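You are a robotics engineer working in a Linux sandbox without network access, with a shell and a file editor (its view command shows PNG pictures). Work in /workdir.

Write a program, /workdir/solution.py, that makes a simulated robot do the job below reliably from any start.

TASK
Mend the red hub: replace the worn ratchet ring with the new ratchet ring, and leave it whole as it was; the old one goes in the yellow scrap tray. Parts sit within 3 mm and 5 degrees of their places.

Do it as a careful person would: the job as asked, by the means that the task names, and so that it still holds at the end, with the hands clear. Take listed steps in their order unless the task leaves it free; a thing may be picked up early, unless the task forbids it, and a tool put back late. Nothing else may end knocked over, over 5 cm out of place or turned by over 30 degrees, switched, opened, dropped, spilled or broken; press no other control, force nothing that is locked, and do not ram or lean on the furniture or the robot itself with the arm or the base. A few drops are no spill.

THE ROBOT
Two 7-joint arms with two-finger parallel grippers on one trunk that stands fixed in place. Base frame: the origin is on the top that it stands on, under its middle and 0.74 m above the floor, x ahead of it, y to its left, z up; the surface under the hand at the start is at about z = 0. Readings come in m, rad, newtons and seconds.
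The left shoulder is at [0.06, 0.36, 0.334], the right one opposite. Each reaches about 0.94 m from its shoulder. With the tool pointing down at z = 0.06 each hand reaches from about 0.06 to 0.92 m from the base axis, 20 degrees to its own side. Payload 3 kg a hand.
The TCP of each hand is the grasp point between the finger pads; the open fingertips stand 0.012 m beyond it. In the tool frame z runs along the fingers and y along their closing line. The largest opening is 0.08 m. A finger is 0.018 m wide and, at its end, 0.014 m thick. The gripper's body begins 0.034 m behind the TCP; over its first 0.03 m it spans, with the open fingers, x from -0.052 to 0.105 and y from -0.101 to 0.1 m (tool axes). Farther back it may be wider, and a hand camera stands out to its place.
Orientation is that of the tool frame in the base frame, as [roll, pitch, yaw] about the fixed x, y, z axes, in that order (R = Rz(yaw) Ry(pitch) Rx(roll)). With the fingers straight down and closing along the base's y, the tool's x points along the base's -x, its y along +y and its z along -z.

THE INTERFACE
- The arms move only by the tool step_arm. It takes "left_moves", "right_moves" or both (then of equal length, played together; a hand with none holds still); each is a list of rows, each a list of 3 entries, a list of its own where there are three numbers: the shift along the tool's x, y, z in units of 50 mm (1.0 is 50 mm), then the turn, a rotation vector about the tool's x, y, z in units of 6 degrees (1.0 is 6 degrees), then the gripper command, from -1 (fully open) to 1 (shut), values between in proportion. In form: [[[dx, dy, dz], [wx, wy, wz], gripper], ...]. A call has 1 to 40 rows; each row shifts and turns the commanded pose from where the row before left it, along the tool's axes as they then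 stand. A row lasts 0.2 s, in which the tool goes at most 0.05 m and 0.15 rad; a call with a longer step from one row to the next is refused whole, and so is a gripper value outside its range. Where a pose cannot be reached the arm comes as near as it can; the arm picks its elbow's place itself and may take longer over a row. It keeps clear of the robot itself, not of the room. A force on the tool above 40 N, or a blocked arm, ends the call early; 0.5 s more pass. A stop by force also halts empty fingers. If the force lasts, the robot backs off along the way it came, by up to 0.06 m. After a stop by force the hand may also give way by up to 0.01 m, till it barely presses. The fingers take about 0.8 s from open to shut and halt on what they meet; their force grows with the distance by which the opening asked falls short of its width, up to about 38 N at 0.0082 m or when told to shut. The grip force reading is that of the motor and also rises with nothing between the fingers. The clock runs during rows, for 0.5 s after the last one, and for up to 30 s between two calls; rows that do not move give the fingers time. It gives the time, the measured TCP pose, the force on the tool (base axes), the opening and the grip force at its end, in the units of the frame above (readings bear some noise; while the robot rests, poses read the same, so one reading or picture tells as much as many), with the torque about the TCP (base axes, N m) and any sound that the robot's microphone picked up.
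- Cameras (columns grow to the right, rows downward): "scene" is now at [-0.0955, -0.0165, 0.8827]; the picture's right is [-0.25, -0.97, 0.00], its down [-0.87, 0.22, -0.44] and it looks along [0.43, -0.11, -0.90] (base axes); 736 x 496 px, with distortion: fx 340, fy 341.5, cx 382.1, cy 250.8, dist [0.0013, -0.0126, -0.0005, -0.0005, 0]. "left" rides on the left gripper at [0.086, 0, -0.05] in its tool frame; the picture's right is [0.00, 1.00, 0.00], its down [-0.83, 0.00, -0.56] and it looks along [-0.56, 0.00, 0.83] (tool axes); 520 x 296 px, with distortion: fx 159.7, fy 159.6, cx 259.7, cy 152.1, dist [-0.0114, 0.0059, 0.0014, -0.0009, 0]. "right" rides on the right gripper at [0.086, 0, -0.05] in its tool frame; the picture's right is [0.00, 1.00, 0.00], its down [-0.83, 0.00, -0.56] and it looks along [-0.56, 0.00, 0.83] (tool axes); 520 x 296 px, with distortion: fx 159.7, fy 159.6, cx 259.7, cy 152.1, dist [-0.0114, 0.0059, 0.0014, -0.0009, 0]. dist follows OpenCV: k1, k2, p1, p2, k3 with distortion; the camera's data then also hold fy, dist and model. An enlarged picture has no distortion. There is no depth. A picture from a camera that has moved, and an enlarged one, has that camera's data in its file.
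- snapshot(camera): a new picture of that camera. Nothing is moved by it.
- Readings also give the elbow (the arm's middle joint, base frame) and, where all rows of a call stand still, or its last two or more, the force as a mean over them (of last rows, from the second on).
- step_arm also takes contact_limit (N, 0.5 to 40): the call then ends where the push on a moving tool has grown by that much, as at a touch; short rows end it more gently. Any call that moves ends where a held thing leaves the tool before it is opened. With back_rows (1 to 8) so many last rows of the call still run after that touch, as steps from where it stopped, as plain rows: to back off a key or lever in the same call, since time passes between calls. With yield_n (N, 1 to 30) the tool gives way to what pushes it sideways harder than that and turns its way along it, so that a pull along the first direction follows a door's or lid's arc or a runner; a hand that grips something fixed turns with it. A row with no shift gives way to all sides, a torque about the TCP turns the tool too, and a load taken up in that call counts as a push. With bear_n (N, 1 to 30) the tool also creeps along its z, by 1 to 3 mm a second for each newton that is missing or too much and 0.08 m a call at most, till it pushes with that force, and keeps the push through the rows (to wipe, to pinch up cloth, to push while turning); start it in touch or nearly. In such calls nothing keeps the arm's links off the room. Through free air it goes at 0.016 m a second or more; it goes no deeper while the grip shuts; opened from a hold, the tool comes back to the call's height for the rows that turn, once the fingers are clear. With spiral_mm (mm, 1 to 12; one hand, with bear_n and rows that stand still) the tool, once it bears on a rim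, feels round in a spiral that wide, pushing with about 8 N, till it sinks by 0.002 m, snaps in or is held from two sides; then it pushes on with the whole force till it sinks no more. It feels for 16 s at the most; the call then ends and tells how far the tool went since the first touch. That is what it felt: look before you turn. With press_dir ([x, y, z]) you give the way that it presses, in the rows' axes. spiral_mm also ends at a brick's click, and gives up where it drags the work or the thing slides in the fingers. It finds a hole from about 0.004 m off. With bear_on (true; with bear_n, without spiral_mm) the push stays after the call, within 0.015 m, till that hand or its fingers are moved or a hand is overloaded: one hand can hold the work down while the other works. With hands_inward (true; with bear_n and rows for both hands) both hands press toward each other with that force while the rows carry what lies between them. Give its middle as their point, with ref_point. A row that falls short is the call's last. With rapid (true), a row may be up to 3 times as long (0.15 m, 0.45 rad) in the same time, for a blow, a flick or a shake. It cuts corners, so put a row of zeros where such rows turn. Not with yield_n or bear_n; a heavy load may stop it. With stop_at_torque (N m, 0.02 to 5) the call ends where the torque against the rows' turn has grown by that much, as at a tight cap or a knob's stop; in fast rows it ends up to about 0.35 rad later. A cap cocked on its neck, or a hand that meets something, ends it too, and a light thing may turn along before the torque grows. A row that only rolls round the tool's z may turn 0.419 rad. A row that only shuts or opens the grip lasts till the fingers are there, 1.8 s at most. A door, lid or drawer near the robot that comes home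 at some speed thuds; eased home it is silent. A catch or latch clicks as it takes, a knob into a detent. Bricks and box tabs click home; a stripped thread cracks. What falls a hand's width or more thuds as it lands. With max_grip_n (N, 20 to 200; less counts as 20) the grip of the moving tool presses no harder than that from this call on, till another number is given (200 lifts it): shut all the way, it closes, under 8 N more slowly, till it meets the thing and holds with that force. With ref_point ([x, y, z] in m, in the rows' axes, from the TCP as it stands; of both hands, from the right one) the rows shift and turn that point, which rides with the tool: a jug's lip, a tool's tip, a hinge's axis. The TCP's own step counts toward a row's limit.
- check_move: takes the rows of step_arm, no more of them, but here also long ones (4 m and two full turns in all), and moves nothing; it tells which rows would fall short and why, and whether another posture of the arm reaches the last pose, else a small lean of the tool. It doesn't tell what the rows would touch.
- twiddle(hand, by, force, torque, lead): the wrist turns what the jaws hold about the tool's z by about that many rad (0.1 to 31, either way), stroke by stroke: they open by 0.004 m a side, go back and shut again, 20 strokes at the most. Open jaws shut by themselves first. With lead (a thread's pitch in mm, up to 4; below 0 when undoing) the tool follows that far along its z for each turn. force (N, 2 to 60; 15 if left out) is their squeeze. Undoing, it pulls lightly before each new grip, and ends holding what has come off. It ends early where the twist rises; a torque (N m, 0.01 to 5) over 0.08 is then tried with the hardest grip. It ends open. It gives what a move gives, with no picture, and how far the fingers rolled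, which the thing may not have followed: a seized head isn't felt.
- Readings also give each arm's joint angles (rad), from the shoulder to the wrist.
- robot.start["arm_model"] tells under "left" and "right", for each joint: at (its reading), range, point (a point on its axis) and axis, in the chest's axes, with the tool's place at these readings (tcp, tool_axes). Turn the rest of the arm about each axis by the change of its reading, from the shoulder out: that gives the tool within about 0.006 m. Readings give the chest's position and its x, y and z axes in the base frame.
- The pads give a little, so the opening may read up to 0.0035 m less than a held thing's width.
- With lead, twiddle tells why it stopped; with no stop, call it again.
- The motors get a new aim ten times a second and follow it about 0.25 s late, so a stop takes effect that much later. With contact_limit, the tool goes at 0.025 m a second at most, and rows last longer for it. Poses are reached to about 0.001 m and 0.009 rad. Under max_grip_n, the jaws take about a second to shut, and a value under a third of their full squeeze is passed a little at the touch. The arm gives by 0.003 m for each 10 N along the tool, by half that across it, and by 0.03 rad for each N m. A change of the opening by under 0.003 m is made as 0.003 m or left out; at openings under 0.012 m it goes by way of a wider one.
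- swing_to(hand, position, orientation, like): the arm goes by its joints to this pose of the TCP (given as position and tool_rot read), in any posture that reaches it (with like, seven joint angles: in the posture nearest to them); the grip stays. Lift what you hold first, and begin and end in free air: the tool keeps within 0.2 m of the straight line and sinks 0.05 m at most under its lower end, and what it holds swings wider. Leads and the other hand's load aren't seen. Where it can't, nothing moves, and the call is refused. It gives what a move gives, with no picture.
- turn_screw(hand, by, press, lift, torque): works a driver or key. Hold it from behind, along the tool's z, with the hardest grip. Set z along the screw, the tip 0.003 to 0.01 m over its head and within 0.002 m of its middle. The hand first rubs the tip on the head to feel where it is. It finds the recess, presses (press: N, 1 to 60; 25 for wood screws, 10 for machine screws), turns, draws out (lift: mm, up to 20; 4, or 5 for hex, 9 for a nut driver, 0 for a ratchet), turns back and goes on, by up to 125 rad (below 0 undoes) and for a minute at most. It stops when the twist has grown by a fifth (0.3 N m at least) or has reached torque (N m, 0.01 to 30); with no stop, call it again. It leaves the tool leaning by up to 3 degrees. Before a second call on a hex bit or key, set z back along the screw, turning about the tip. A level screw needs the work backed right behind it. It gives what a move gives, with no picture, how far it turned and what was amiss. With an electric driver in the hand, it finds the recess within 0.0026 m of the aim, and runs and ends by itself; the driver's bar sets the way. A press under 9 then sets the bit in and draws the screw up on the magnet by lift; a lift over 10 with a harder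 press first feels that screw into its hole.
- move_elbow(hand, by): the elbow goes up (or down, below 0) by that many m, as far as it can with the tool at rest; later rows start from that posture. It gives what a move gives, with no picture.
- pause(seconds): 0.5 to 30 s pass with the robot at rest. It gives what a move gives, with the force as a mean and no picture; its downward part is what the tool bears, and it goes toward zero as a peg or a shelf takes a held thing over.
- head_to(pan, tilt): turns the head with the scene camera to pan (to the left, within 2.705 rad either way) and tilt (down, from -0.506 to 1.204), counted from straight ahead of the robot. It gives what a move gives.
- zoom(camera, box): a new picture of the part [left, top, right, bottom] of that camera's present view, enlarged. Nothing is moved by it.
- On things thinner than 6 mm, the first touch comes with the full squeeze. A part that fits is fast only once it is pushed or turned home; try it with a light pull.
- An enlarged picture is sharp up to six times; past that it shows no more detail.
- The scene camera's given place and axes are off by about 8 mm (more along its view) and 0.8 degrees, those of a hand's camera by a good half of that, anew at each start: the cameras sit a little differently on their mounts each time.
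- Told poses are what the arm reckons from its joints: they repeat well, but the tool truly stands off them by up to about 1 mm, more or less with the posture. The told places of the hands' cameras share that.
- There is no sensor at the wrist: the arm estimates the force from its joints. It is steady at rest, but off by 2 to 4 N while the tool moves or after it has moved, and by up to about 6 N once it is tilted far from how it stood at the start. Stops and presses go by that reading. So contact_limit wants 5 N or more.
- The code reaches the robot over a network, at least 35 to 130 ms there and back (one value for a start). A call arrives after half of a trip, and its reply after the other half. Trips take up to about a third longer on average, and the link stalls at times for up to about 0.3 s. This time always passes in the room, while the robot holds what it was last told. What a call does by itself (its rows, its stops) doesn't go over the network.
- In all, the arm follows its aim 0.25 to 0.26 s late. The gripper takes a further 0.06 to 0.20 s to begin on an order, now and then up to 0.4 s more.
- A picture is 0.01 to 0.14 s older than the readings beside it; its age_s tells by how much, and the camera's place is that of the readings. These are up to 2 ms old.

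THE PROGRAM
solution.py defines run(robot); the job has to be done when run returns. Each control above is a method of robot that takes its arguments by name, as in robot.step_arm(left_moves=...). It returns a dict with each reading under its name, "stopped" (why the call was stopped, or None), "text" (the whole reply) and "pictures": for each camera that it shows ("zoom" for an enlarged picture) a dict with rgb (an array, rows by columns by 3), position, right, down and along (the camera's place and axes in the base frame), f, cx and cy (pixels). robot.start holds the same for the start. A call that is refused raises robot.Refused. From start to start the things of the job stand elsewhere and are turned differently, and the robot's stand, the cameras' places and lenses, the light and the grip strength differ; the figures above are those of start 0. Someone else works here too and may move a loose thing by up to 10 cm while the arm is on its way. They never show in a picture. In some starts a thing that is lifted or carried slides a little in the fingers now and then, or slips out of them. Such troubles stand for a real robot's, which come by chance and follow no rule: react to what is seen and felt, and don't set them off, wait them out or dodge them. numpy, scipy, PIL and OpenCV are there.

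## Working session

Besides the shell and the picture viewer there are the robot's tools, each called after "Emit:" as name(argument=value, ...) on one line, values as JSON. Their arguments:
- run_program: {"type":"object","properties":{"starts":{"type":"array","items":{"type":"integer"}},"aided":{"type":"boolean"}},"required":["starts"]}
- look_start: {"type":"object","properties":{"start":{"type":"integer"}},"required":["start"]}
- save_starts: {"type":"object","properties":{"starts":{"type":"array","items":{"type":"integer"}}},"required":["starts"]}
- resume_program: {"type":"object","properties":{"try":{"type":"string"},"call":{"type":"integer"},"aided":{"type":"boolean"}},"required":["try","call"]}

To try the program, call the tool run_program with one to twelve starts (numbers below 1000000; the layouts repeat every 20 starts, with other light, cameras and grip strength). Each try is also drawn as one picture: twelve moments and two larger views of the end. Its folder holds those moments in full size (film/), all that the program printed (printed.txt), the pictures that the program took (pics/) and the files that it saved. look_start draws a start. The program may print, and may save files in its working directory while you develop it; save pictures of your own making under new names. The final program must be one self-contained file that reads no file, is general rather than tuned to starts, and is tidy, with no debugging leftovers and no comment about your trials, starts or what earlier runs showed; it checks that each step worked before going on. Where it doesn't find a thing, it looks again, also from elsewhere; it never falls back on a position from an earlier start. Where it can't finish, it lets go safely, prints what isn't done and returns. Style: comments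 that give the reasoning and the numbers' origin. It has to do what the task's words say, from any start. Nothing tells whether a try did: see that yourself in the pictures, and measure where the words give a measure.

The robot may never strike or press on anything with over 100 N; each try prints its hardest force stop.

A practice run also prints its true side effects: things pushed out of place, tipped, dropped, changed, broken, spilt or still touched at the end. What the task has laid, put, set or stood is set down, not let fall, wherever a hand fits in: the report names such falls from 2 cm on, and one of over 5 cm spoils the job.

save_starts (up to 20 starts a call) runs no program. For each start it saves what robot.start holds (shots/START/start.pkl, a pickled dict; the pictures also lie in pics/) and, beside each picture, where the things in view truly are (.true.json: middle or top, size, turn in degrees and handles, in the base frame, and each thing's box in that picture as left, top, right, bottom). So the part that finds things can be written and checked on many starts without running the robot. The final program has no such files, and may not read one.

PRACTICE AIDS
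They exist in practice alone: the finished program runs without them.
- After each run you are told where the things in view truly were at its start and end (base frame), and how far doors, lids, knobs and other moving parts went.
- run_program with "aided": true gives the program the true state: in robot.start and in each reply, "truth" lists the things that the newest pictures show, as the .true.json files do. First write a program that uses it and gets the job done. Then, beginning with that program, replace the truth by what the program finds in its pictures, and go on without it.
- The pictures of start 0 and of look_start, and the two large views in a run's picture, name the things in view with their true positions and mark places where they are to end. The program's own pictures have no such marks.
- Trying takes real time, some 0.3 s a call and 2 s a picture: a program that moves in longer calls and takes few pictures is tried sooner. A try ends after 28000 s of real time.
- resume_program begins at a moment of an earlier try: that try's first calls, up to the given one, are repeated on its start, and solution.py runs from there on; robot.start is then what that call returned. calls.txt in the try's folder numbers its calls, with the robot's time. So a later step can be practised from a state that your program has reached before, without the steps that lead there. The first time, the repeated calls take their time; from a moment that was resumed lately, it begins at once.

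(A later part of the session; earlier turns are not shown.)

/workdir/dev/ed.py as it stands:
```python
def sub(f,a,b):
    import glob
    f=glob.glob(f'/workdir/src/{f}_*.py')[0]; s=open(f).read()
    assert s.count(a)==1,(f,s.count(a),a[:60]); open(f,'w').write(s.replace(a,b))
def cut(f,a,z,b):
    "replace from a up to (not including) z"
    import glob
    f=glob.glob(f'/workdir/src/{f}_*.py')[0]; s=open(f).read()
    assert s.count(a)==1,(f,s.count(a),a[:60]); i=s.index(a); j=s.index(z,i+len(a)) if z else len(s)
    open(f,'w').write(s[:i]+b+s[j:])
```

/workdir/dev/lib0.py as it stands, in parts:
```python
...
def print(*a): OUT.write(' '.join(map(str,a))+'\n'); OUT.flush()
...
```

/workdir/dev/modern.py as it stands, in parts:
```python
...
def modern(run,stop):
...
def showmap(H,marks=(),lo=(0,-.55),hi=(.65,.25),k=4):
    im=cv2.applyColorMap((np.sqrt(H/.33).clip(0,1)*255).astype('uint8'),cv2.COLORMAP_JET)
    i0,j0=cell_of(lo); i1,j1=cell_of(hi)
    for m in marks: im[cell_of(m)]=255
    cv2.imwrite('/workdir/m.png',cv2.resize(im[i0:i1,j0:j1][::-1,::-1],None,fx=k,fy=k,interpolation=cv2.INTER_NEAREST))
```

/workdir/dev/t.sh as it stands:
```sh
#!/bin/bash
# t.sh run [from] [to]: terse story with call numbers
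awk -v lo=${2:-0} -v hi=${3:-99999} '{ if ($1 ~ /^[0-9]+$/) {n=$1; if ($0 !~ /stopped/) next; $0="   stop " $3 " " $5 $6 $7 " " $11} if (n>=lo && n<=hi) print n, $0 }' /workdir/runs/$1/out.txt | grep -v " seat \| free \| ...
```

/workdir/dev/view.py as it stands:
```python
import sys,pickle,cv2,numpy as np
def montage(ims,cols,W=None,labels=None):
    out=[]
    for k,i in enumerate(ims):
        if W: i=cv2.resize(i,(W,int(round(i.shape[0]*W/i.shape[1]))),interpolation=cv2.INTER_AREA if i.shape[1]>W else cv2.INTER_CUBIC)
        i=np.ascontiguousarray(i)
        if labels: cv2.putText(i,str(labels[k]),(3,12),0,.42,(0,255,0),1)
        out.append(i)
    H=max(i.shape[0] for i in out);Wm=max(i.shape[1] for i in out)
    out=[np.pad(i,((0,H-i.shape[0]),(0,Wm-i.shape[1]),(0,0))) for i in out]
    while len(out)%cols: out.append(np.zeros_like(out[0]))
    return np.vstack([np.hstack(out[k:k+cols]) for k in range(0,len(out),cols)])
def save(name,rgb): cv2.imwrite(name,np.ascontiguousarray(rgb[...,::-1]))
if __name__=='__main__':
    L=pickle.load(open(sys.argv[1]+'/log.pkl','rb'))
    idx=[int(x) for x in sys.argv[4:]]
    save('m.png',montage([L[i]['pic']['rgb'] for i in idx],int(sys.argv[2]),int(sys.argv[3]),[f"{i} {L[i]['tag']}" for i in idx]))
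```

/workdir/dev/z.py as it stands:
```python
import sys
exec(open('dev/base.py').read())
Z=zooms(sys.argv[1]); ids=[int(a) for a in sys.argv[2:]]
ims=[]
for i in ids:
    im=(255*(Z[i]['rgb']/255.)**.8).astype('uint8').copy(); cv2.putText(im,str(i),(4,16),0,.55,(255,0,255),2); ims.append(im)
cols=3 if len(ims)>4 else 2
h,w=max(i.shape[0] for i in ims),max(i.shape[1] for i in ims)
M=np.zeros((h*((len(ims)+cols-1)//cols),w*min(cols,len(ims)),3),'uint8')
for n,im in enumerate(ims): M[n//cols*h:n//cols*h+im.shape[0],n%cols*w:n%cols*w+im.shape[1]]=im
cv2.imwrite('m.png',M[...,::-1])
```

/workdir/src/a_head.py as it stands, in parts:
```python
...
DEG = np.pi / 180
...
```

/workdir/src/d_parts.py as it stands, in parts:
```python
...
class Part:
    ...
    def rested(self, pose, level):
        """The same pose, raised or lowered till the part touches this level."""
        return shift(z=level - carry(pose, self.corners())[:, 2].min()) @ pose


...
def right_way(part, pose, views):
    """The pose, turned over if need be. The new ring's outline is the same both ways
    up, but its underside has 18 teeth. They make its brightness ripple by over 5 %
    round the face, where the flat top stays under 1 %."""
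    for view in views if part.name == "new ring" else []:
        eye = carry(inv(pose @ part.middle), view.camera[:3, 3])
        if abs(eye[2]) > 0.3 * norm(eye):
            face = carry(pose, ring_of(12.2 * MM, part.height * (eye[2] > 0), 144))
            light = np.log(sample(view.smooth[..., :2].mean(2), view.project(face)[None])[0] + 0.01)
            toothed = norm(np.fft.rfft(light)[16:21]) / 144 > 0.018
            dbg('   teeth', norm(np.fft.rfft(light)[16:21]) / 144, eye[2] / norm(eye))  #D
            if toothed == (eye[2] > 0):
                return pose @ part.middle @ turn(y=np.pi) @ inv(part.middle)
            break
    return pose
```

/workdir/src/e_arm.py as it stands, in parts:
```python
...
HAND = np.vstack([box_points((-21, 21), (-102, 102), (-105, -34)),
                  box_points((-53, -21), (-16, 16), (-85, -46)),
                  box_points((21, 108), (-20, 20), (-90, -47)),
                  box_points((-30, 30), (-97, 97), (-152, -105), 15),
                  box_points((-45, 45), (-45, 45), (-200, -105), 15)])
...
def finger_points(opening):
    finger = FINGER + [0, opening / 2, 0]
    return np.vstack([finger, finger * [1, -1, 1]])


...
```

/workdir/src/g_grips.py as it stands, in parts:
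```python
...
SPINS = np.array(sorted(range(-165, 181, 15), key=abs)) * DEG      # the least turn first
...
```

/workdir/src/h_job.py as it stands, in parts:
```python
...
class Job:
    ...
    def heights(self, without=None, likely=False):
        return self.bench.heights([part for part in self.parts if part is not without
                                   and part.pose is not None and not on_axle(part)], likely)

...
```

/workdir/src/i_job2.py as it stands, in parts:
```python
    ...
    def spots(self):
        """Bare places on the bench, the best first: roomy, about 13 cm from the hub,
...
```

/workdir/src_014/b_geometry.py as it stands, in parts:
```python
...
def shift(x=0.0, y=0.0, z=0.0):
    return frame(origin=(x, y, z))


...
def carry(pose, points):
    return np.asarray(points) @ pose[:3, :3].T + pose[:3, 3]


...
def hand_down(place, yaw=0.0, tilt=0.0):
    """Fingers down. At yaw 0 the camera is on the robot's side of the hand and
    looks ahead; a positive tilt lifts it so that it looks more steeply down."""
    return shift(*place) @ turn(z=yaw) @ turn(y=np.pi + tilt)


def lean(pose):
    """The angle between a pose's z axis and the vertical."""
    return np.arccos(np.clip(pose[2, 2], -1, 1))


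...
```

```bash
cd /workdir && grep -h " teeth " runs/0{18,19,20,21,22,23,24}_*/out.txt | awk '{printf "%.3f %.2f\n",$2,$3}' | sort -n | awk '{k=sprintf("%.3f",$1); c[k]++; s[k]=s[k] " " $2} END{for(k in c) print k, c[k], substr(s[k],1,70)}' | sort -n
```

```text
0.000 17  0.78 0.78 0.80 0.81 0.81 0.81 0.81 0.81 0.82 0.82 0.85 0.86 0.86 0.86
0.001 44  0.74 0.75 0.75 0.76 0.76 0.76 0.77 0.77 0.77 0.77 0.77 0.77 0.77 0.77
0.002 3  0.74 0.80 0.81
0.003 1  0.78
0.004 1  0.78
0.013 1  -0.99
0.015 1  -0.99
0.017 1  -1.00
0.023 1  0.86
0.030 4  -0.77 -0.77 0.81 0.81
0.031 1  -0.78
0.032 3  -0.78 0.81 0.81
0.033 7  -0.77 -0.77 -0.78 -0.78 -0.78 0.81 0.96
0.034 8  -0.77 -0.77 -0.78 -0.78 -0.78 -0.78 -0.78 -0.78
0.035 4  -0.77 -0.77 -0.78 -0.78
0.036 5  -0.77 -0.78 -0.78 -0.78 -0.78
0.037 2  -0.77 -0.78
0.038 1  0.82
0.039 3  -0.78 -0.78 -0.78
0.042 1  -0.78
0.043 2  -0.77 -0.78
0.045 1  -0.77
0.058 1  -0.52
0.059 1  0.60
0.062 1  -0.77
0.088 1  0.55
0.090 1  -0.77
0.117 1  -0.52grep: runs/018_*/out.txt: No such file or directory
```

```bash
cd /workdir && ls runs/025_start40; grep -n -i "stop\|force" runs/025_start40/calls.txt | head -20; head -c 600 runs/025_start40/calls.txt
```

```text
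calls.txt
film
film.png
pics
printed.txt
solution.py
1 1.6 s step_arm
2 2.7 s step_arm
3 3.9 s swing_to
4 5.2 s swing_to
5 6.4 s step_arm
6 7.8 s swing_to
7 9.1 s swing_to
8 10.5 s swing_to
9 11.8 s swing_to
10 13.4 s swing_to
11 14.8 s swing_to
12 17.1 s swing_to
13 18.6 s step_arm
14 20.0 s swing_to
15 21.9 s swing_to
16 23.3 s swing_to
17 26.4 s swing_to
18 27.8 s head_to
19 27.9 s zoom
20 31.1 s swing_to
21 32.7 s swing_to
22 34.1 s swing_to
23 35.7 s swing_to
24 37.8 s swing_to
25 39.2 s swing_to
26 39.3 s check_move
27 40.5 s step_arm
28 41.8 s step_arm
29 41.9 s zoom
30 43.2 s step_arm
31 43.3 s zoom
32 43.9 s zoom
33 44.0 s zoom
34 44.0 
```

```bash
cd /workdir && python3 - <<'E'
exec(open('dev/ed.py').read())
sub('d','''They make its brightness ripple by over 5 %
    round the face, where the flat top stays under 1 %."""''','''They make its brightness ripple by 1.3 %
    or more round the face, where the flat top stays under 0.4 %."""''')
sub('d','/ 144 > 0.018','/ 144 > 0.008')
E
awk '{printf "%s:%s:%s ", $1,$2,substr($4,1,2)}' runs/025_start40/calls.txt | cut -c1-6000; echo; ls runs/025_start40/pics | head -80 | tr '\n' ' '; cat runs/025_start40/printed.txt
```

```text
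1:1.6:st 2:2.7:st 3:3.9:sw 4:5.2:sw 5:6.4:st 6:7.8:sw 7:9.1:sw 8:10.5:sw 9:11.8:sw 10:13.4:sw 11:14.8:sw 12:17.1:sw 13:18.6:st 14:20.0:sw 15:21.9:sw 16:23.3:sw 17:26.4:sw 18:27.8:he 19:27.9:zo 20:31.1:sw 21:32.7:sw 22:34.1:sw 23:35.7:sw 24:37.8:sw 25:39.2:sw 26:39.3:ch 27:40.5:st 28:41.8:st 29:41.9:zo 30:43.2:st 31:43.3:zo 32:43.9:zo 33:44.0:zo 34:44.0:zo 35:44.1:zo 36:45.2:sw 37:46.4:sw 38:46.5:ch 39:47.2:st 40:47.2:zo 41:47.3:zo 42:47.4:zo 43:47.5:zo 44:49.7:sw 45:50.9:sw 46:52.0:sw 47:52.0:zo 48:52.1:zo 49:52.2:zo 50:52.4:zo 51:54.0:sw 52:54.1:zo 53:54.1:zo 54:54.2:zo 55:54.3:zo 56:56.6:sw 57:57.8:sw 58:57.9:zo 59:57.9:zo 60:58.0:zo 61:58.1:zo 62:60.1:sw 63:61.2:sw 64:61.3:zo 65:61.4:zo 66:61.4:zo 67:61.5:zo 68:66.0:sw 69:67.2:sw 70:67.2:ch 71:69.4:st 72:69.4:ch 73:71.4:sw 74:71.5:zo 75:73.5:sw 76:73.5:zo 77:78.2:sw 78:78.3:ch 79:79.7:st 80:80.4:st 81:80.5:zo 82:81.9:st 83:84.8:sw 84:85.5:st 85:85.6:zo 86:91.1:sw 87:93.0:sw 88:93.1:zo 89:93.9:sw 90:93.9:ch 91:95.1:st 92:98.9:st 93:100.2:st 94:101.4:st 95:102.5:st 96:104.7:st 97:106.0:st 98:107.4:st 99:108.8:sw 100:110.1:sw 101:110.2:ch 102:112.3:st 103:112.3:ch 104:112.4:zo 105:112.5:zo 106:117.2:st 107:118.8:st 108:119.8:st 109:120.6:st 110:121.7:st 111:123.5:st 112:123.5:zo 113:125.5:st 114:126.9:sw 115:128.4:sw 116:128.5:zo 117:129.3:sw 118:129.3:ch 119:130.3:st 120:131.1:st 121:138.0:st 122:139.4:st 123:140.3:st 124:141.8:st 125:143.9:st 126:146.9:st 127:148.4:st 128:150.3:sw 129:150.3:ch 130:153.0:st 131:153.1:ch 132:153.2:zo 133:153.2:zo 134:158.9:st 135:160.5:st 136:161.7:st 137:162.4:st 138:163.6:st 139:165.4:st 140:165.4:zo 141:167.2:st 142:168.4:sw 143:168.4:zo 144:169.2:sw 145:169.3:ch 146:170.2:st 147:177.4:st 148:178.8:st 149:179.9:st 150:180.9:st 151:183.1:st 152:185.6:st 153:187.0:st 154:188.1:sw 155:189.2:sw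 156:189.3:ch 157:191.3:st 158:191.3:ch 159:191.4:zo 160:191.5:zo 161:196.2:st 162:197.9:st 163:198.7:st 164:199.6:st 165:201.4:st 166:201.4:zo 167:203.4:st 168:204.6:sw 169:205.7:sw 170:205.8:zo 171:206.6:sw 172:206.6:ch 173:207.9:st 174:215.5:st 175:217.0:st 176:218.0:st 177:219.6:st 178:221.8:st 179:224.7:st 180:225.8:st 181:227.0:sw 182:228.3:sw 183:229.5:sw 184:229.6:ch 185:231.7:st 186:231.9:ch 187:232.0:zo 188:232.0:zo 189:237.0:st 190:238.4:st 191:239.7:st 192:240.4:st 193:241.4:st 194:243.1:st 195:243.2:zo 196:243.3:zo 197:245.3:st 198:246.6:sw 199:247.8:sw 200:249.1:sw 201:249.1:zo 202:250.8:sw 203:250.8:ch 204:252.8:st 205:252.8:ch 206:253.6:st 207:253.6:zo 208:257.6:st 209:259.0:st 210:260.0:st 211:261.6:st 212:263.8:st 213:264.9:st 214:266.9:st 215:268.3:sw 216:268.3:zo 217:270.8:st 218:272.4:st 219:273.3:st 220:279.1:st 221:280.0:st 222:281.8:st 223:282.8:st 224:283.5:sw 225:283.6:zo 226:285.0:sw 227:286.1:sw 228:286.1:ch 229:288.1:st 230:288.1:ch 231:289.1:st 232:289.1:zo 233:289.9:st 234:293.9:st 235:295.2:st 236:296.2:st 237:297.1:st 238:299.1:st 239:300.2:st 240:302.3:st 241:303.4:sw 242:304.5:sw 243:304.6:zo 244:307.1:st 245:308.7:st 246:309.7:st 247:314.9:st 248:316.0:st 249:317.8:st 250:318.7:st 251:319.5:sw 252:319.6:zo 253:321.1:sw 254:321.1:ch 255:322.9:st 256:322.9:ch 257:323.9:st 258:323.9:zo 259:327.9:st 260:329.5:st 261:330.5:st 262:331.9:st 263:333.9:st 264:335.0:st 265:337.0:st 266:338.1:sw 267:338.2:zo 268:341.6:st 269:343.1:st 270:344.3:st 271:350.3:st 272:351.4:st 273:353.2:st 274:354.1:st 275:354.9:sw 276:355.0:zo 277:356.6:sw 278:358.0:sw 279:358.0:ch 280:360.0:st 281:360.0:ch 282:361.0:st 283:361.0:zo 284:365.0:st 285:366.6:st 286:367.5:st 287:368.5:st 288:370.4:st 289:371.6:st 290:373.6:st 291:374.9:sw 292:376.3:sw 293:376.4:zo 294:378.9:st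 295:380.4:st 296:381.4:st 297:383.6:st 298:384.6:st 299:386.3:st 300:387.1:sw 301:387.2:zo 302:388.0:sw 303:389.1:st 304:392.1:st 305:393.6:st 306:394.9:st 307:396.1:st 308:397.3:st 309:398.4:st 310:399.6:st 311:400.8:st 312:401.9:st 313:403.1:st 314:404.2:st 315:405.4:st 316:406.5:st 317:407.7:st 318:409.0:st 319:410.1:st 320:411.3:st 321:412.4:st 322:413.6:st 323:414.8:st 324:416.1:st 325:417.2:st 326:418.4:st 327:420.5:st 328:422.3:st 329:423.3:st 330:424.0:sw 331:424.1:zo 332:425.4:sw 333:426.6:sw 334:427.9:sw 335:428.0:ch 336:429.7:st 337:430.5:st 338:430.5:zo 339:430.7:zo 340:433.8:st 341:435.1:sw 342:436.4:sw 343:437.5:sw 344:438.7:sw 345:439.9:sw 346:441.0:sw 347:442.1:st 348:443.7:sw 349:445.0:sw 350:446.5:sw 351:448.0:sw 352:449.4:sw 353:451.0:sw 354:454.1:sw 

000_left.json 000_left.png 000_right.json 000_right.png 000_scene.json 000_scene.png 023_zoom.json 023_zoom.png 035_zoom.json 035_zoom.png 038_zoom.json 038_zoom.png 039_zoom.json 039_zoom.png 040_zoom.json 040_zoom.png 041_zoom.json 041_zoom.png 042_zoom.json 042_zoom.png 047_zoom.json 047_zoom.png 048_zoom.json 048_zoom.png 049_zoom.json 049_zoom.png 050_zoom.json 050_zoom.png 055_zoom.json 055_zoom.png 056_zoom.json 056_zoom.png 057_zoom.json 057_zoom.png 058_zoom.json 058_zoom.png 060_zoom.json 060_zoom.png 061_zoom.json 061_zoom.png 062_zoom.json 062_zoom.png 063_zoom.json 063_zoom.png 067_zoom.json 067_zoom.png 068_zoom.json 068_zoom.png 069_zoom.json 069_zoom.png 070_zoom.json 070_zoom.png 073_zoom.json 073_zoom.png 074_zoom.json 074_zoom.png 075_zoom.json 075_zoom.png 076_zoom.json 076_zoom.png 085_zoom.json 085_zoom.png 087_zoom.json 087_zoom.png 093_zoom.json 093_zoom.png 098_zoom.json 098_zoom.png 102_zoom.json 102_zoom.png 121_zoom.json 121_zoom.png 122_zoom.json 122_zoom.png 130_zoom.json 130_zoom.png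 135_zoom.json 135_zoom.png 153_zoom.json 153_zoom.png The hub is mended, and the worn ring lies in the scrap tray.
```

```bash
cd /workdir && X=zzz W=150 dev/t.sh 024_start108 | grep -v "File\|yield\|~~\|Not done" | tail -n 75
```

```text
406 shows worn ring 0.634 0.711 [0.377 -0.257 0.014] 90.81
408 stop l [0.372,-0.258,0.024] 0.024
409 grip worn ring left [0.372 -0.257 0.017] [15. -15.]
419 shows worn ring 0.506 0.552 [0.377 -0.261 0.014] 90.65
419 ## WRONG check worn ring [0.1 -3.8 -0.2] lean 91 true [0.373, -0.257, 0.015] 90
422 stop l [0.373,-0.262,0.024] 0.023
423 grip worn ring right [0.372 -0.258 0.017] [30. 30.]
454 shows worn ring 0.545 0.847 [0.378 -0.258 0.014] 90.6
456 stop r [0.373,-0.258,0.025] 0.023
457 grip worn ring left [0.373 -0.257 0.017] [15. -15.]
487 shows worn ring 0.497 0.921 [0.377 -0.257 0.014] 90.68
490 stop l [0.373,-0.258,0.022] 0.040
493 down worn ring left [0.420 -0.371 0.026] [-15. 0.]
493 down worn ring left [0.420 -0.359 0.026] [-15. 0.]
493 down worn ring left [0.420 -0.359 0.026] [-15. 0.]
505 shows worn ring 0.180 0.236 [0.418 -0.353 0.073 ] 93.8
512 shows worn ring 0.149 0 [0.436 -0.364 0.019] 90.61
512 ## MISSED check worn ring ([0.421, -0.362, 0.019], 90)
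548 likely worn ring (0.424,-0.364)0.39 (0.424,-0.116)0.08 (0.396,-0.084)0.06 (0.404,-0.140)0.05 (0.360,-0.172)0.04
555 shows worn ring 0.437 0.644 [0.427 -0.361 0.005] 0.060
556 ## WRONG identify worn ring [6.3 1. -9.3] lean 0 true [0.421, -0.362, 0.019] 90
561 grip new ring left [0.330 -0.070 0.014] [0. 0.]
574 shows new ring 0.769 0.958 [0.330 -0.070 -0.000] 0.018
574 teeth 0.000 0.769
583 ## DROP new ring [0.322 -0.168 0.215]
592 shows new ring 0.549 0 [0.309 -0.215 0.119 ] 0.172
594 shows new ring 0.640 0 [0.31 -0.215 0.119 ] 16.49
628 likely new ring (0.364,-0.136)0.39 (0.428,-0.384)0.11 (0.396,-0.084)0.11 (0.424,-0.116)0.10 (0.416,-0.340)0.10
640 shows new ring 0.748 0.954 [0.362 -0.134 -0.000] 0.041
640 teeth 0.030 0.813
640 ## RIGHT identify new ring [0.3 0.2 -0.9] lean 180 true [0.362, -0.135, 0.005] 180
640 grip new ring left [0.362 -0.134 0.013] [0. 0.]
647 shows new ring 0.300 0.554 [0.362 -0.135 0.008] 179.9
647 ## MISSED check new ring ([0.362, -0.135, 0.005], 180)
647 ## the new ring is no longer where it was
681 likely new ring (0.364,-0.136)0.40 (0.428,-0.384)0.12 (0.396,-0.084)0.12 (0.424,-0.116)0.11 (0.416,-0.340)0.09
693 shows new ring 0.751 0.941 [0.362 -0.134 -0.000] 0.166
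693 teeth 0.030 0.811
693 ## RIGHT identify new ring [0.3 0.3 -0.8] lean 180 true [0.362, -0.135, 0.005] 180
693 grip new ring left [0.362 -0.134 0.013] [0. 0.]
700 shows new ring 0.297 0.542 [0.362 -0.135 0.008] 179.8
700 ## MISSED check new ring ([0.362, -0.135, 0.005], 180)
700 ## the new ring is no longer where it was
734 likely new ring (0.360,-0.136)0.41 (0.396,-0.084)0.11 (0.428,-0.384)0.11 (0.424,-0.116)0.10 (0.416,-0.340)0.09
746 shows new ring 0.749 0.947 [0.362 -0.134 -0.000] 0.106
746 teeth 0.032 0.806
746 ## RIGHT identify new ring [0.1 0.2 -0.9] lean 180 true [0.362, -0.135, 0.005] 180
746 grip new ring left [0.362 -0.134 0.013] [0. 0.]
753 shows new ring 0.313 0.54 [0.362 -0.135 0.008] 179.9
753 ## MISSED check new ring ([0.362, -0.135, 0.005], 180)
753 ## the new ring is no longer where it was
787 likely new ring (0.360,-0.136)0.40 (0.396,-0.084)0.12 (0.428,-0.384)0.11 (0.424,-0.116)0.10 (0.416,-0.340)0.10
799 shows new ring 0.743 0.940 [0.362 -0.134 -0.000] 0.111
799 teeth 0.032 0.807
799 ## RIGHT identify new ring [0.3 0.5 -0.7] lean 180 true [0.362, -0.135, 0.005] 180
799 grip new ring left [0.362 -0.134 0.013] [0. 0.]
806 shows new ring 0.309 0.542 [0.362 -0.135 0.008] 179.9
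806 ## MISSED check new ring ([0.362, -0.135, 0.005], 180)
806 ## the new ring is no longer where it was
840 likely new ring (0.360,-0.136)0.40 (0.428,-0.384)0.12 (0.396,-0.084)0.11 (0.424,-0.116)0.11 (0.416,-0.340)0.10
852 shows new ring 0.740 0.946 [0.362 -0.134 -0.000] 0.072
852 teeth 0.031 0.807
852 ## RIGHT identify new ring [0.2 0.2 -0.6] lean 180 true [0.362, -0.135, 0.005] 180
852 grip new ring left [0.362 -0.134 0.013] [0. 0.]
859 shows new ring 0.330 0.543 [0.362 -0.134 0.008] 179.9
859 ## MISSED check new ring ([0.362, -0.135, 0.005], 180)
859 ## the new ring is no longer where it was
859 ## the job has stopped: the new ring did not get to the hub
859 Traceback (most recent call last):
859 job.mend()
859 self.bring(part, "hub")
859 raise Stuck(f"the {part.name} did not get to the {goal}")
859 <run_path>.Stuck: the new ring did not get to the hub
859 
872 ## cpu 91.6 calls 873
```

```bash
cd /workdir && tail -n 62 runs/024_start112/out.txt | cut -c1-150 | head -32; python3 dev/z.py 024_start108 640 647 406 419 487 512 555 2>&1 | tail -3
```

```text
  372 swing l 571 [0.3004, -0.0486, 0.2165] [-0.7, 0.4, 1.4] 0.0211 [0.92, -0.05, 0.12] 
  373 swing l 572.2 [0.3108, -0.1148, 0.2118] [0.2, 0.3, 0.1] 0.0211 [1.1, 0.13, -0.02] 
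  374 zoom
   in hand [-0.0814  0.0365  0.0298] [0.0612 0.0124 0.0001]
   shows end cap 0.7751 0.7921 [ 0.3104 -0.1148  0.1972] 0.2929
  375 step_ l 575 [0.3107, -0.114, 0.1998] [-0.6, 1.6, 1.0] 0.0211 [1.1, 0.15, -0.02] 
  376 step_ l 576.6 [0.3107, -0.1151, 0.1913] [-0.3, -0.3, 0.9] 0.0211 [1.1, 0.17, -0.02] 
  377 step_ l 577.8 [0.3104, -0.1153, 0.1872] [-0.8, -0.7, 1.6] 0.0211 [1.1, 0.18, -0.02] 
  378 step_ l 579.9 [0.3107, -0.1153, 0.1759] [-2.0, 2.3, 7.5] 0.0211 [1.1, 0.2, -0.01] 
   thread end cap [ 0.1203 -0.4827  2.5515]
  379 step_ l 581.8 [0.3108, -0.1153, 0.1759] [-0.2, -0.1, 0.8] 0.0343 [1.1, 0.2, -0.01] 
  380 step_ l 583.6 [0.3107, -0.1153, 0.2185] [-1.2, 1.0, 1.0] 0.0343 [1.09, 0.12, -0.01] 
  381 step_ l 584.5 [0.3107, -0.1153, 0.2196] [-1.0, 1.3, 0.4] 0.0343 [1.09, 0.12, -0.01] 
  382 swing l 585.3 [0.3096, -0.1147, 0.2195] [-0.9, -0.3, 0.8] 0.0343 [1.09, 0.12, -0.01] 
  383 zoom
   seat end cap [ 0.7698 -0.6527  0.4888]
   shows end cap 0.7243 0.9623 [ 0.3108 -0.1154  0.1603] 0.08199
  384 swing l 586.4 [0.3096, -0.1146, 0.2193] [-0.9, -0.2, 0.8] 0.0343 [1.09, 0.12, -0.01] 
  385 step_ l 587.6 [0.3098, -0.1147, 0.2193] [-1.1, 0.0, -0.1] 0 [1.09, 0.11, -0.01] 
  386 step_ l 590.5 [0.3096, -0.1142, 0.1983] [-1.1, 0.0, 1.5] 0 [1.09, 0.15, -0.0] 
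  387 step_ l 592.2 [0.3104, -0.1147, 0.1897] [-0.9, -0.2, 0.5] 0 [1.09, 0.17, -0.0] 
  388 step_ l 593.4 [0.3105, -0.115, 0.1896] [-0.6, 0.0, 1.3] 0 [1.09, 0.17, -0.0] stopped in row 2 (left hand): the force on the tool changed by as m
  389 step_ l 594.7 [0.3105, -0.115, 0.1896] [-0.9, 0.2, 3.2] 0 [1.09, 0.17, -0.0] 
  390 step_ l 596 [0.3106, -0.115, 0.1895] [-1.9, 2.2, 7.6] 0 [1.09, 0.17, -0.0] 
  391 step_ l 597.2 [0.3106, -0.115, 0.1895] [-2.2, 3.1, 9.8] 0 [1.09, 0.17, -0.0] 
  392 step_ l 598.5 [0.3107, -0.1149, 0.1894] [-3.1, 4.8, 14.3] 0 [1.09, 0.17, -0.0] 
  393 step_ l 599.7 [0.3108, -0.1149, 0.1894] [-3.6, 5.7, 16.5] 0 [1.09, 0.17, -0.0] 
  394 step_ l 600.9 [0.3107, -0.115, 0.1892] [-4.3, 7.7, 22.0] 0 [1.09, 0.17, -0.0]  heard: snap
  395 step_ l 603.1 [0.3104, -0.1144, 0.1941] [-0.4, 0.2, 0.1] 0 [1.09, 0.16, 0.0] 
  396 step_ l 604.6 [0.3104, -0.1145, 0.194] [-0.3, 0.3, 0.2] 0.0794 [1.09, 0.16, 0.0] 
  397 step_ l 605.6 [0.3101, -0.1146, 0.2204] [-0.8, -0.5, 0.6] 0.0794 [1.08, 0.12, 0.0] 
  398 swing l 606.5 [0.3103, -0.1147, 0.2189] [-0.5, 0.4, 0.6] 0.0794 [1.08, 0.12, 0.0] 
```

```bash
cd /workdir && cat dev/z.py dev/base.py; sed -n 1,60p dev/rec.py; grep -n "^64[0-9] \|^63[5-9] " runs/024_start108/out.txt | cut -c1-140
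```

```text
import sys
exec(open('dev/base.py').read())
Z=zooms(sys.argv[1]); ids=[int(a) for a in sys.argv[2:]]
ims=[]
for i in ids:
    im=(255*(Z[i]['rgb']/255.)**.8).astype('uint8').copy(); cv2.putText(im,str(i),(4,16),0,.55,(255,0,255),2); ims.append(im)
cols=3 if len(ims)>4 else 2
h,w=max(i.shape[0] for i in ims),max(i.shape[1] for i in ims)
M=np.zeros((h*((len(ims)+cols-1)//cols),w*min(cols,len(ims)),3),'uint8')
for n,im in enumerate(ims): M[n//cols*h:n//cols*h+im.shape[0],n%cols*w:n%cols*w+im.shape[1]]=im
cv2.imwrite('m.png',M[...,::-1])
import pickle,sys,glob
sys.path.insert(0,'/workdir/dev')
import cv2, numpy as np
from numpy.linalg import inv,norm
from scipy.spatial.transform import Rotation
from view import montage,save
np.set_printoptions(precision=2,suppress=True,linewidth=170)
MM=1e-3
for f in ('b_geometry','c_edges'): exec(open(f'/workdir/src/{f}.py').read())
def campose(p): 
    R=np.array([p['right'],p['down'],p['along']]).T
    return frame(Rotation.from_matrix(R).as_matrix(),p['position'])
def load(run):
    L=pickle.load(open(f'/workdir/runs/{run}/log.pkl','rb'))
    for e in L:
        e['tool']=frame(e['R'],e['p']); e['view']=View(e['pic'],campose(e['pic']),e['tool'])
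    return L
def draw(view,terms,k=2,gamma=.6,crop=None,col=(0,255,0)):
    im=cv2.resize((255*(view.rgb/255.)**gamma).astype('uint8'),None,fx=k,fy=k,interpolation=cv2.INTER_CUBIC)
    allp=[]
    for pose,P in terms:
        px=(view.pixels(carry(pose,P))+.5)*k-.5; allp.append(px)
        for u,v in px:
            if 0<=u<im.shape[1]-1 and 0<=v<im.shape[0]-1: im[int(v):int(v)+2,int(u):int(u)+2]=col
    if crop:
        allp=np.vstack(allp);c=(allp.min(0)+allp.max(0))/2;w,h=crop
        l=int(np.clip(c[0]-w/2,0,max(0,im.shape[1]-w)));t=int(np.clip(c[1]-h/2,0,max(0,im.shape[0]-h)))
        im=im[t:t+h,l:l+w]
    return im
RUNS=['007_start%d'%s for s in (1,2,3,5,8,10,11,17)]
def unit(v): return np.array(v,float)/norm(v)
def nominal(L):
    e=L[0]; m=inv(e['tool'])@e['view'].camera; return m
def line(a,b,n):
    a,b=np.array(a,float),np.array(b,float); return np.linspace(a,b,n)*MM,np.tile(unit(b-a),(n,1))
def circle(r,z,n=60,c=(0,0),a0=0,a1=2*np.pi):
    a=np.linspace(a0,a1,n,endpoint=False); return np.c_[c[0]+r*np.cos(a),c[1]+r*np.sin(a),z+0*a]*MM,np.c_[-np.sin(a),np.cos(a),0*a]
def cat(ls): return np.vstack([l[0] for l in ls]),np.vstack([l[1] for l in ls])
def padedges(op,g):
    h=op*500; za,zb,yc,yc2,xa=g; out=[]
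    for s in(-1,1):
        out+=[line((xa,s*(h+2),za),(xa,s*(h+9),za),12),line((-8.75,s*(h+1.5),zb),(-8.75,s*(h+6),zb),8),line((8.75,s*(h+yc2),-4),(8.75,s*(h+yc),9),16)]
    return cat(out)
NAMES=dict(cap='axle end cap',body='black freehub body',spring='ratchet spring',worn='worn ratchet ring',new='new ratchet ring')
def loadcal():
    C=pickle.load(open('/workdir/dev/cal.pkl','rb'));D={}
    for r in RUNS:
        D[r]=load(r)
        for e in D[r]: e['view'].camera=e['tool']@C[r][0]; e['hub']=C[r][1]; e['run']=r; e['mount']=C[r][0]
    return [e for r in RUNS for e in D[r]]
def src(*names):
    for f in names: exec(open(glob.glob(f'/workdir/src/{f}_*.py')[0]).read(),globals())
def rlog(run): return pickle.load(open(f'/workdir/runs/{run}/log.pkl','rb'))
def zooms(run): return {i:o['pictures']['zoom'] for i,(n,k,o) in enumerate(rlog(run)) if n=='zoom'}
class Replay:
    class Refused(Exception): pass
    class End(BaseException): pass
    def __init__(s,run,stop=None): s.log=rlog(run); s.start=s.log[0][2]; s.i=0; s.stop=stop or len(s.log)-1
    def __getattr__(s,n):
        def f(**k):
            if s.i>=s.stop: raise s.End('end')
            s.i+=1; m,_,out=s.log[s.i]
            if m!=n: raise s.End(f'diverged at {s.i}: {m} vs {n}')
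            if isinstance(out,str): raise s.Refused(out)
            return out
        return f
def collect(run,stop=None,code=None,patch=None):
    "replay a run with its own code; every call of shows is recorded"
    g={'dbg':lambda *a:None,'print':lambda *a:None}
    s=open(code or f'/workdir/runs/{run}/solution.py').read().split('# ---- dev only')[0]; exec(s,g)
    rec=[]; old=g['shows']; r=Replay(run,stop); job=g['Job'](r)
    def shows(part,pose,agreement,views,*a,**k):
        ok=old(part,pose,agreement,views,*a,**k)
        rec.append(dict(run=run,i=r.i,name=part.name,pose=pose,ag=agreement,ok=ok,by=sys._getframe(1).f_code.co_name,hub=job.bench.hub.copy(),pred=part.in_hand,
            views=[(dict(rgb=v.rgb,f=v.focal,cx=v.middle[0],cy=v.middle[1]),v.camera,v.tool,v.grey) for v in views]))
        return ok
    g['shows']=shows
    L=open(f'/workdir/runs/{run}/out.txt').read().split('\n'); drops={int(L[i-1].split()[0]) for i,l in enumerate(L) if l.startswith('## DROP')}
    sw=g['Arm'].swing
    def swing(a,j):
        ok=sw(a,j)
        if r.i in drops:
            a.step([[[0,0,0],[0,0,0],a.grip]]*2); a.open_to(0); raise g['Trouble']('slipped')
        return ok
    g['Arm'].swing=swing
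    if patch: patch(g,job,r)
    try: job.mend()
    except (Replay.End,g['Stuck']) as e: print('replay ends at',r.i,e)
    for e in rec: e['axle']=job.bench.hub
    return rec,job,g
def mk(t):
    v=View(t[0],t[1],t[2]); v.grey=t[3]; return v


# ---- dev only
import pickle as _pk, builtins as _b, traceback as _tb, time as _tm
_OUT=open('out.txt','w')
def dbg(*a):
    _OUT.write(' '.join(np.array2string(x,precision=4,suppress_small=True) if isinstance(x,np.ndarray) else (f'{x:.4g}' if isinstance(x,(float,np.floating)) else str(x)) for x in a)+'\n'); _OUT.flush()
def print(*a): dbg('##',*a); _b.print(*a)
class Rec:
    def __init__(s,r): s._r=r; s.start=r.start; s.Refused=r.Refused; s.log=[('start',{},r.start)]
    def __getattr__(s,n):
        def f(**k):
            try: out=getattr(s._r,n)(**k)
            except s._r.Refused as e:
                s.log.append((n,k,str(e))); dbg(' ',len(s.log)-1,n,'REFUSED',str(e)[:200]); raise
            s.log.append((n,k,out))
            if n in('step_arm','swing_to'):
                side=k.get('hand') or ('left' if 'left_moves' in k else 'right')
                ex=[l for l in out['text'].split('\n') if l.startswith('heard') or 'out of reach' in l]
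                dbg(' ',len(s.log)-1,n[:5],side[0],out['time'],out[side+'_position'],out[side+'_force'],out[side+'_opening'],np.round(out[side+'_joint angles'],2).tolist()[:3],(out['stopped'] or '')[:70],*[e[:90] for e in ex])
            elif n=='check_move' and 'short: row' in out['text']: dbg(' ',len(s.log)-1,out['text'][:200])
            elif n=='zoom': dbg(' ',len(s.log)-1,'zoom')
            return out
        return f
_run=run
def run(robot):
    r=Rec(robot); t=_tm.process_time()
    try: _run(r)
    except Exception: dbg(_tb.format_exc()); raise
    finally: dbg('## cpu',_tm.process_time()-t,'calls',len(r.log)); _pk.dump(r.log,open('log.pkl','wb'))
```

View /workdir/m.png

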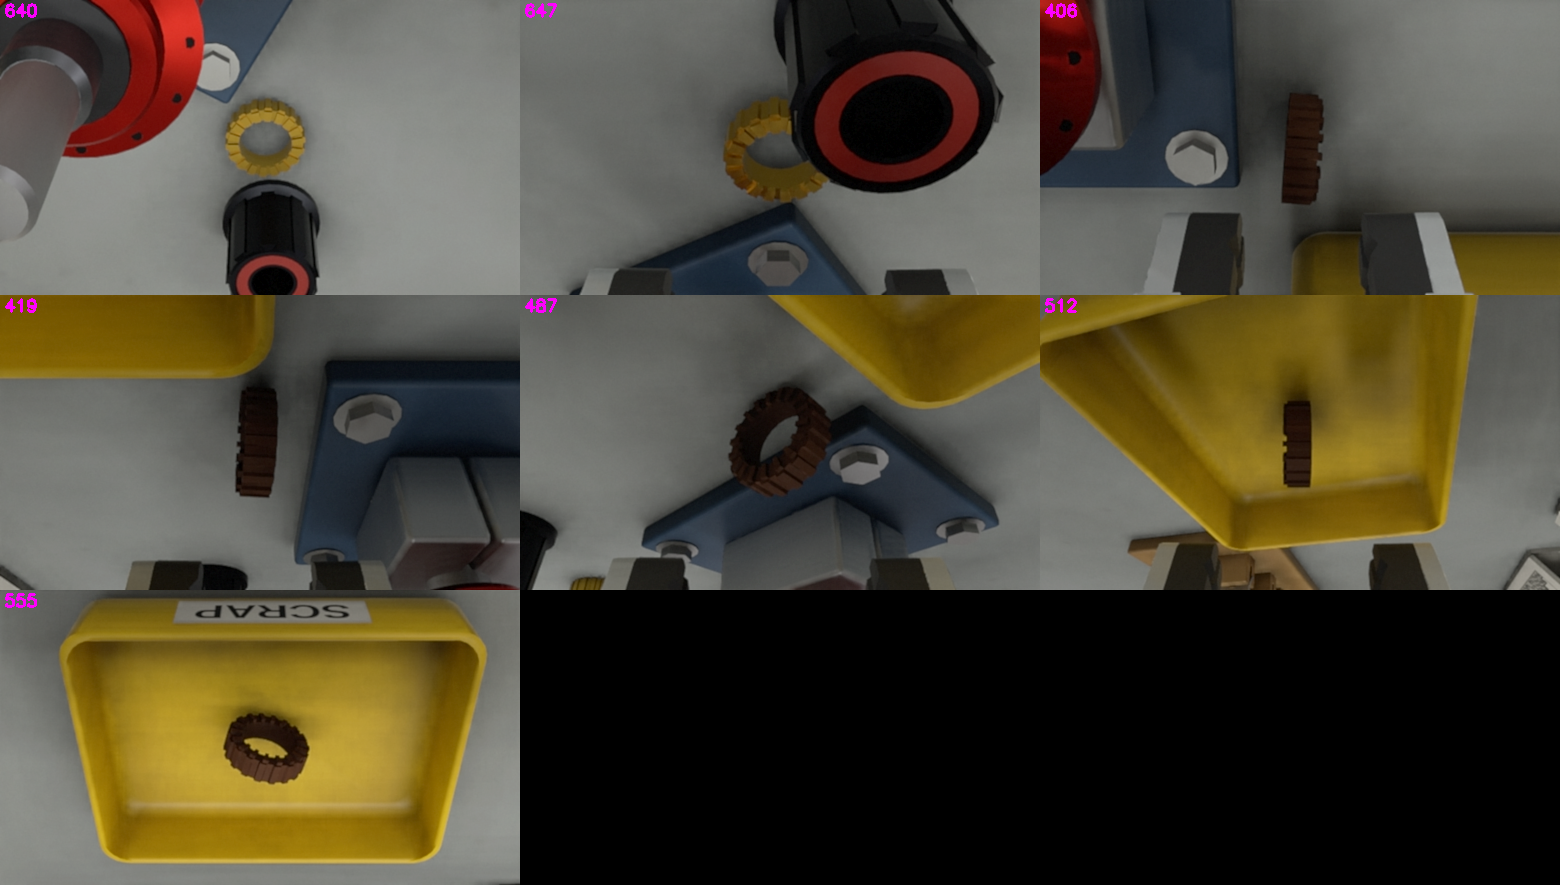

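```bash
cd /workdir && grep -n "above 40\|force on the tool was\|40 N" runs/024_start108/out.txt | cut -c1-200; grep "stopped" runs/024_start108/out.txt | grep -v "changed by" | cut -c1-200; for s in 114 115; do echo == $s; X=zzz W=150 dev/t.sh 024_start$s | grep -v "File\|yield\|~~\|Not done\|teeth" | tail -n 26; done
```

```text
  376 step_ r 532.8 [0.374, -0.2584, 0.0276] [0.5, -0.3, 0.2] 0.0426 [0.31, 0.26, 0.0] stopped in row 3 (right hand): the force on the tool passed its limit 
## the job has stopped: the new ring did not get to the hub
== 114
824 stop l [0.362,0.004,0.013] 0.041
827 down new ring left [0.363 0.003 0.013] [0. 0.]
832 shows new ring 0.419 0.746 [0.363 0.003 0.053] 179.6
835 stop l [0.363,0.003,0.012] 0.028
839 shows new ring 0.586 0.926 [0.364 0.004 0.009 ] 179.1
839 grip new ring left [0.366 0.004 0.016] [27. 53.117]
847 shows new ring 0.483 0.654 [0.364 0.003 0.009 ] 179.2
854 down new ring left [0.334 0.022 0.019] [53.117 0. ]
867 shows new ring 0.468 0.549 [0.332 0.016 0.058 ] 103.1
874 shows new ring 0.213 0.477 [0.340 0.019 0.017 ] 102.6
874 ## MISSED check new ring ([0.338, 0.014, 0.015], 90)
906 likely new ring (0.336,0.016)0.56 (0.280,0.024)0.19 (0.364,-0.052)0.12 (0.252,0.064)0.11 (0.240,0.012)0.09
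920 shows new ring 0.580 0.917 [0.337 0.008 0.014] 89.87
920 ## RIGHT identify new ring [0.4 -0.8 -0.2] lean 90 true [0.338, 0.014, 0.015] 90
920 grip new ring left [0.336 0.007 0.024] [9. -33.128]
928 shows new ring 0.496 0.892 [0.339 0.017 0.014] 90.17
934 ## the job has stopped: there is no place for the new ring
934 Traceback (most recent call last):
934 job.mend()
934 self.bring(part, "hub")
934 self.advance(part, goal)
934 raise Stuck(f"there is no place for the {part.name}")
934 <run_path>.Stuck: there is no place for the new ring
934 
935 stop l [0.337,0.008,0.023] 0.028
945 ## cpu 274.9 calls 946
== 115
982 ## MISSED identify body ([0.062, 0.245, 0.019], 94)
995 shows body 0.118 0 [0.271 -0.012 0.019] 93.98
995 ## MISSED identify body ([0.062, 0.245, 0.019], 94)
1001 shows body 0.182 0.008 [0.308 -0.264 0.120] 0.367
1003 shows body 0.205 0.009 [0.305 -0.264 0.12 ] 24.11
1003 ## the body was not found
1031 likely body (0.236,0.008)0.11 (0.280,-0.028)0.07 (0.228,-0.024)0.07 (0.408,-0.388)0.07 (0.348,-0.300)0.05
1045 shows body 0.224 0 [0.238 0.015 0.038] 179.7
1045 ## MISSED identify body ([0.062, 0.245, 0.019], 94)
1057 shows body 0.069 0 [0.272 -0.036 0.038 ] 179.8
1057 ## MISSED identify body ([0.062, 0.245, 0.019], 94)
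1070 shows body 0.143 0.012 [0.237 -0.015 0.042] 179.8
1070 ## MISSED identify body ([0.062, 0.245, 0.019], 94)
1081 shows body 0.264 0.158 [0.399 -0.389 0. ] 0.203
1081 ## MISSED identify body ([0.062, 0.245, 0.019], 94)
1086 shows body 0.162 0.016 [0.308 -0.265 0.120] 0.384
1088 shows body 0.21 0.009 [0.302 -0.265 0.120] 25.76
1088 ## the body was not found
1088 ## the job has stopped: the body did not get to the hub
1088 Traceback (most recent call last):
1088 job.mend()
1088 self.bring(part, "hub")
1088 raise Stuck(f"the {part.name} did not get to the {goal}")
1088 <run_path>.Stuck: the body did not get to the hub
1088 
1102 ## cpu 329.1 calls 1103
```

```bash
cd /workdir && sed -n '/^  370 /,/^  380 /p' runs/024_start108/out.txt | cut -c1-170; echo; X=zzz W=150 dev/t.sh 024_start114 600 824 | grep -v "File\|yield\|~~\|Not done\|teeth" | tail -n 42
```

```text
  370 step_ r 522.2 [0.3737, -0.2568, 0.0908] [-0.2, 1.2, 0.4] 0.0426 [0.34, 0.02, -0.05] 
  371 step_ r 524.7 [0.3739, -0.2578, 0.0748] [0.4, 0.5, 0.0] 0.0426 [0.34, 0.08, -0.04] 
  372 step_ r 526.3 [0.373, -0.2579, 0.0666] [1.4, 0.6, 0.3] 0.0426 [0.34, 0.11, -0.04] 
  373 step_ r 527.3 [0.3736, -0.2568, 0.0629] [-0.3, -0.3, 0.4] 0.0426 [0.34, 0.12, -0.03] 
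  374 zoom
   shows worn ring 0.4585 1 [ 0.3776 -0.258   0.015 ] 90.73
  375 step_ r 531.6 [0.3736, -0.2585, 0.0294] [1.6, 0.0, 0.0] 0.0426 [0.31, 0.25, 0.0] 
  376 step_ r 532.8 [0.374, -0.2584, 0.0276] [0.5, -0.3, 0.2] 0.0426 [0.31, 0.26, 0.0] stopped in row 3 (right hand): the force on the tool passed its limit 
  377 step_ r 535.2 [0.3733, -0.2585, 0.0724] [0.4, -0.8, -1.2] 0.0426 [0.32, 0.09, -0.03] 
   grip worn ring left [ 0.3728 -0.2579  0.0178] [15. 15.]
  378 step_ r 539.2 [0.3741, -0.2581, 0.4807] [0.0, -0.5, 0.0] 0.0426 [0.32, -0.56, -0.06] 
  379 swing r 540.8 [0.4071, -0.3793, 0.479] [-0.2, 0.5, -0.3] 0.0426 [-0.09, -0.54, -0.02] 
  380 swing r 542.4 [0.3942, -0.5085, 0.4794] [1.4, 0.1, -0.4] 0.0426 [-0.42, -0.51, -0.03] 

673 shows new ring 0.385 0.752 [0.363 0.004 0.054] 179.6
677 stop l [0.364,0.003,0.013] 0.028
681 shows new ring 0.614 0.949 [0.364 0.003 0.008] 179.5
681 grip new ring left [0.364 0.003 0.013] [0. 0.]
685 shows new ring 0.599 0.923 [0.364 0.003 0.008] 179.5
691 down new ring left [0.364 0.004 0.014] [0. 0.]
696 shows new ring 0.409 0.727 [0.362 0.003 0.053] 179.8
700 stop l [0.364,0.004,0.013] 0.028
704 shows new ring 0.606 0.936 [0.364 0.004 0.008] 179.7
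704 grip new ring left [0.364 0.004 0.013] [0. 0.]
708 shows new ring 0.588 0.923 [0.364 0.004 0.008] 179.8
715 down new ring left [0.363 0.004 0.013] [0. 0.]
720 shows new ring 0.409 0.733 [0.363 0.004 0.053] 179.5
723 stop l [0.364,0.003,0.013] 0.028
727 shows new ring 0.63 0.939 [0.364 0.003 0.008] 179.5
727 grip new ring left [0.364 0.003 0.013] [0. 0.]
731 shows new ring 0.575 0.932 [0.364 0.003 0.008] 179.5
737 down new ring left [0.364 0.004 0.013] [0. 0.]
742 shows new ring 0.392 0.715 [0.363 0.003 0.053] 179.6
745 stop l [0.364,0.004,0.012] 0.028
749 shows new ring 0.595 0.919 [0.364 0.004 0.008] 179.7
749 grip new ring left [0.364 0.004 0.013] [0. 0.]
753 shows new ring 0.575 0.934 [0.364 0.004 0.008] 179.7
759 down new ring left [0.364 0.004 0.013] [0. 0.]
764 shows new ring 0.392 0.719 [0.362 0.003 0.053 ] 179.5
768 stop l [0.365,0.004,0.012] 0.028
772 shows new ring 0.603 0.912 [0.365 0.004 0.008] 179.5
772 grip new ring left [0.365 0.004 0.013] [0. 0.]
776 shows new ring 0.580 0.925 [0.365 0.004 0.008] 179.6
782 down new ring left [0.364 0.004 0.013] [0. 0.]
787 shows new ring 0.414 0.765 [0.363 0.004 0.054 ] 179.7
790 stop l [0.363,0.003,0.012] 0.028
794 shows new ring 0.628 0.936 [0.364 0.003 0.008] 179.4
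794 grip new ring left [0.364 0.003 0.013] [0. 0.]
798 shows new ring 0.585 0.925 [0.363 0.004 0.008] 179.4
805 down new ring left [0.364 0.004 0.013] [0. 0.]
810 shows new ring 0.37 0.748 [0.363 0.004 0.053] 179.5
813 stop l [0.364,0.005,0.013] 0.028
817 shows new ring 0.596 0.920 [0.363 0.004 0.008] 179.9
817 grip new ring left [0.363 0.004 0.013] [0. 0.]
821 shows new ring 0.599 0.908 [0.363 0.004 0.008] 179.9
824 stop l [0.362,0.004,0.013] 0.041
```

```bash
cd /workdir && python3 - <<'E'
exec(open('dev/modern.py').read())
job=modern('024_start114',934)
p=job.new
print(p.where,np.degrees(p.tilt),p.square,p.in_hand.round(3), job.arm.side, job.bench.hub[:3,3])
H=job.heights(likely=True)
S=job.spots(); print(len(S))
showmap(H,S,lo=(0,-.55),hi=(.7,.45),k=3)
arm=job.arm
for pl in S[:6]:
    n=0
    for spin in SPINS:
        pose=hand_down((0,0,0),spin,p.tilt)@p.in_hand
        pose=shift(*pl-(pose@p.middle)[:2,3])@pose
        tool=p.rested(pose,0)@inv(p.in_hand)
    print(pl,lean(pose)/DEG,carry(tool,HAND)[:,2].min(),carry(tool,finger_points(.042))[:,2].min())
E
```

```text
replay ends at 934 there is no place for the new ring
hand -33.12854450957173 False [[ 0.16  0.01 -0.99  0.01]
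 [ 0.   -1.   -0.01  0.  ]
 [-0.99 -0.   -0.16  0.01]
 [ 0.    0.    0.    1.  ]] left [ 0.31 -0.12  0.  ]
100
[0.33 0.01] 47.526605608544074 0.0036910202631424104 0.008387078853755593
[ 0.44 -0.12] 47.526605608544074 0.0036910202631424104 0.008387078853755593
[0.36 0.  ] 47.526605608544074 0.0036910202631424104 0.008387078853755593
[0.35 0.04] 47.526605608544074 0.0036910202631424104 0.008387078853755593
[ 0.47 -0.1 ] 47.526605608544074 0.0036910202631424104 0.008387078853755593
[0.39 0.02] 47.526605608544074 0.0036910202631424104 0.008387078853755593
```

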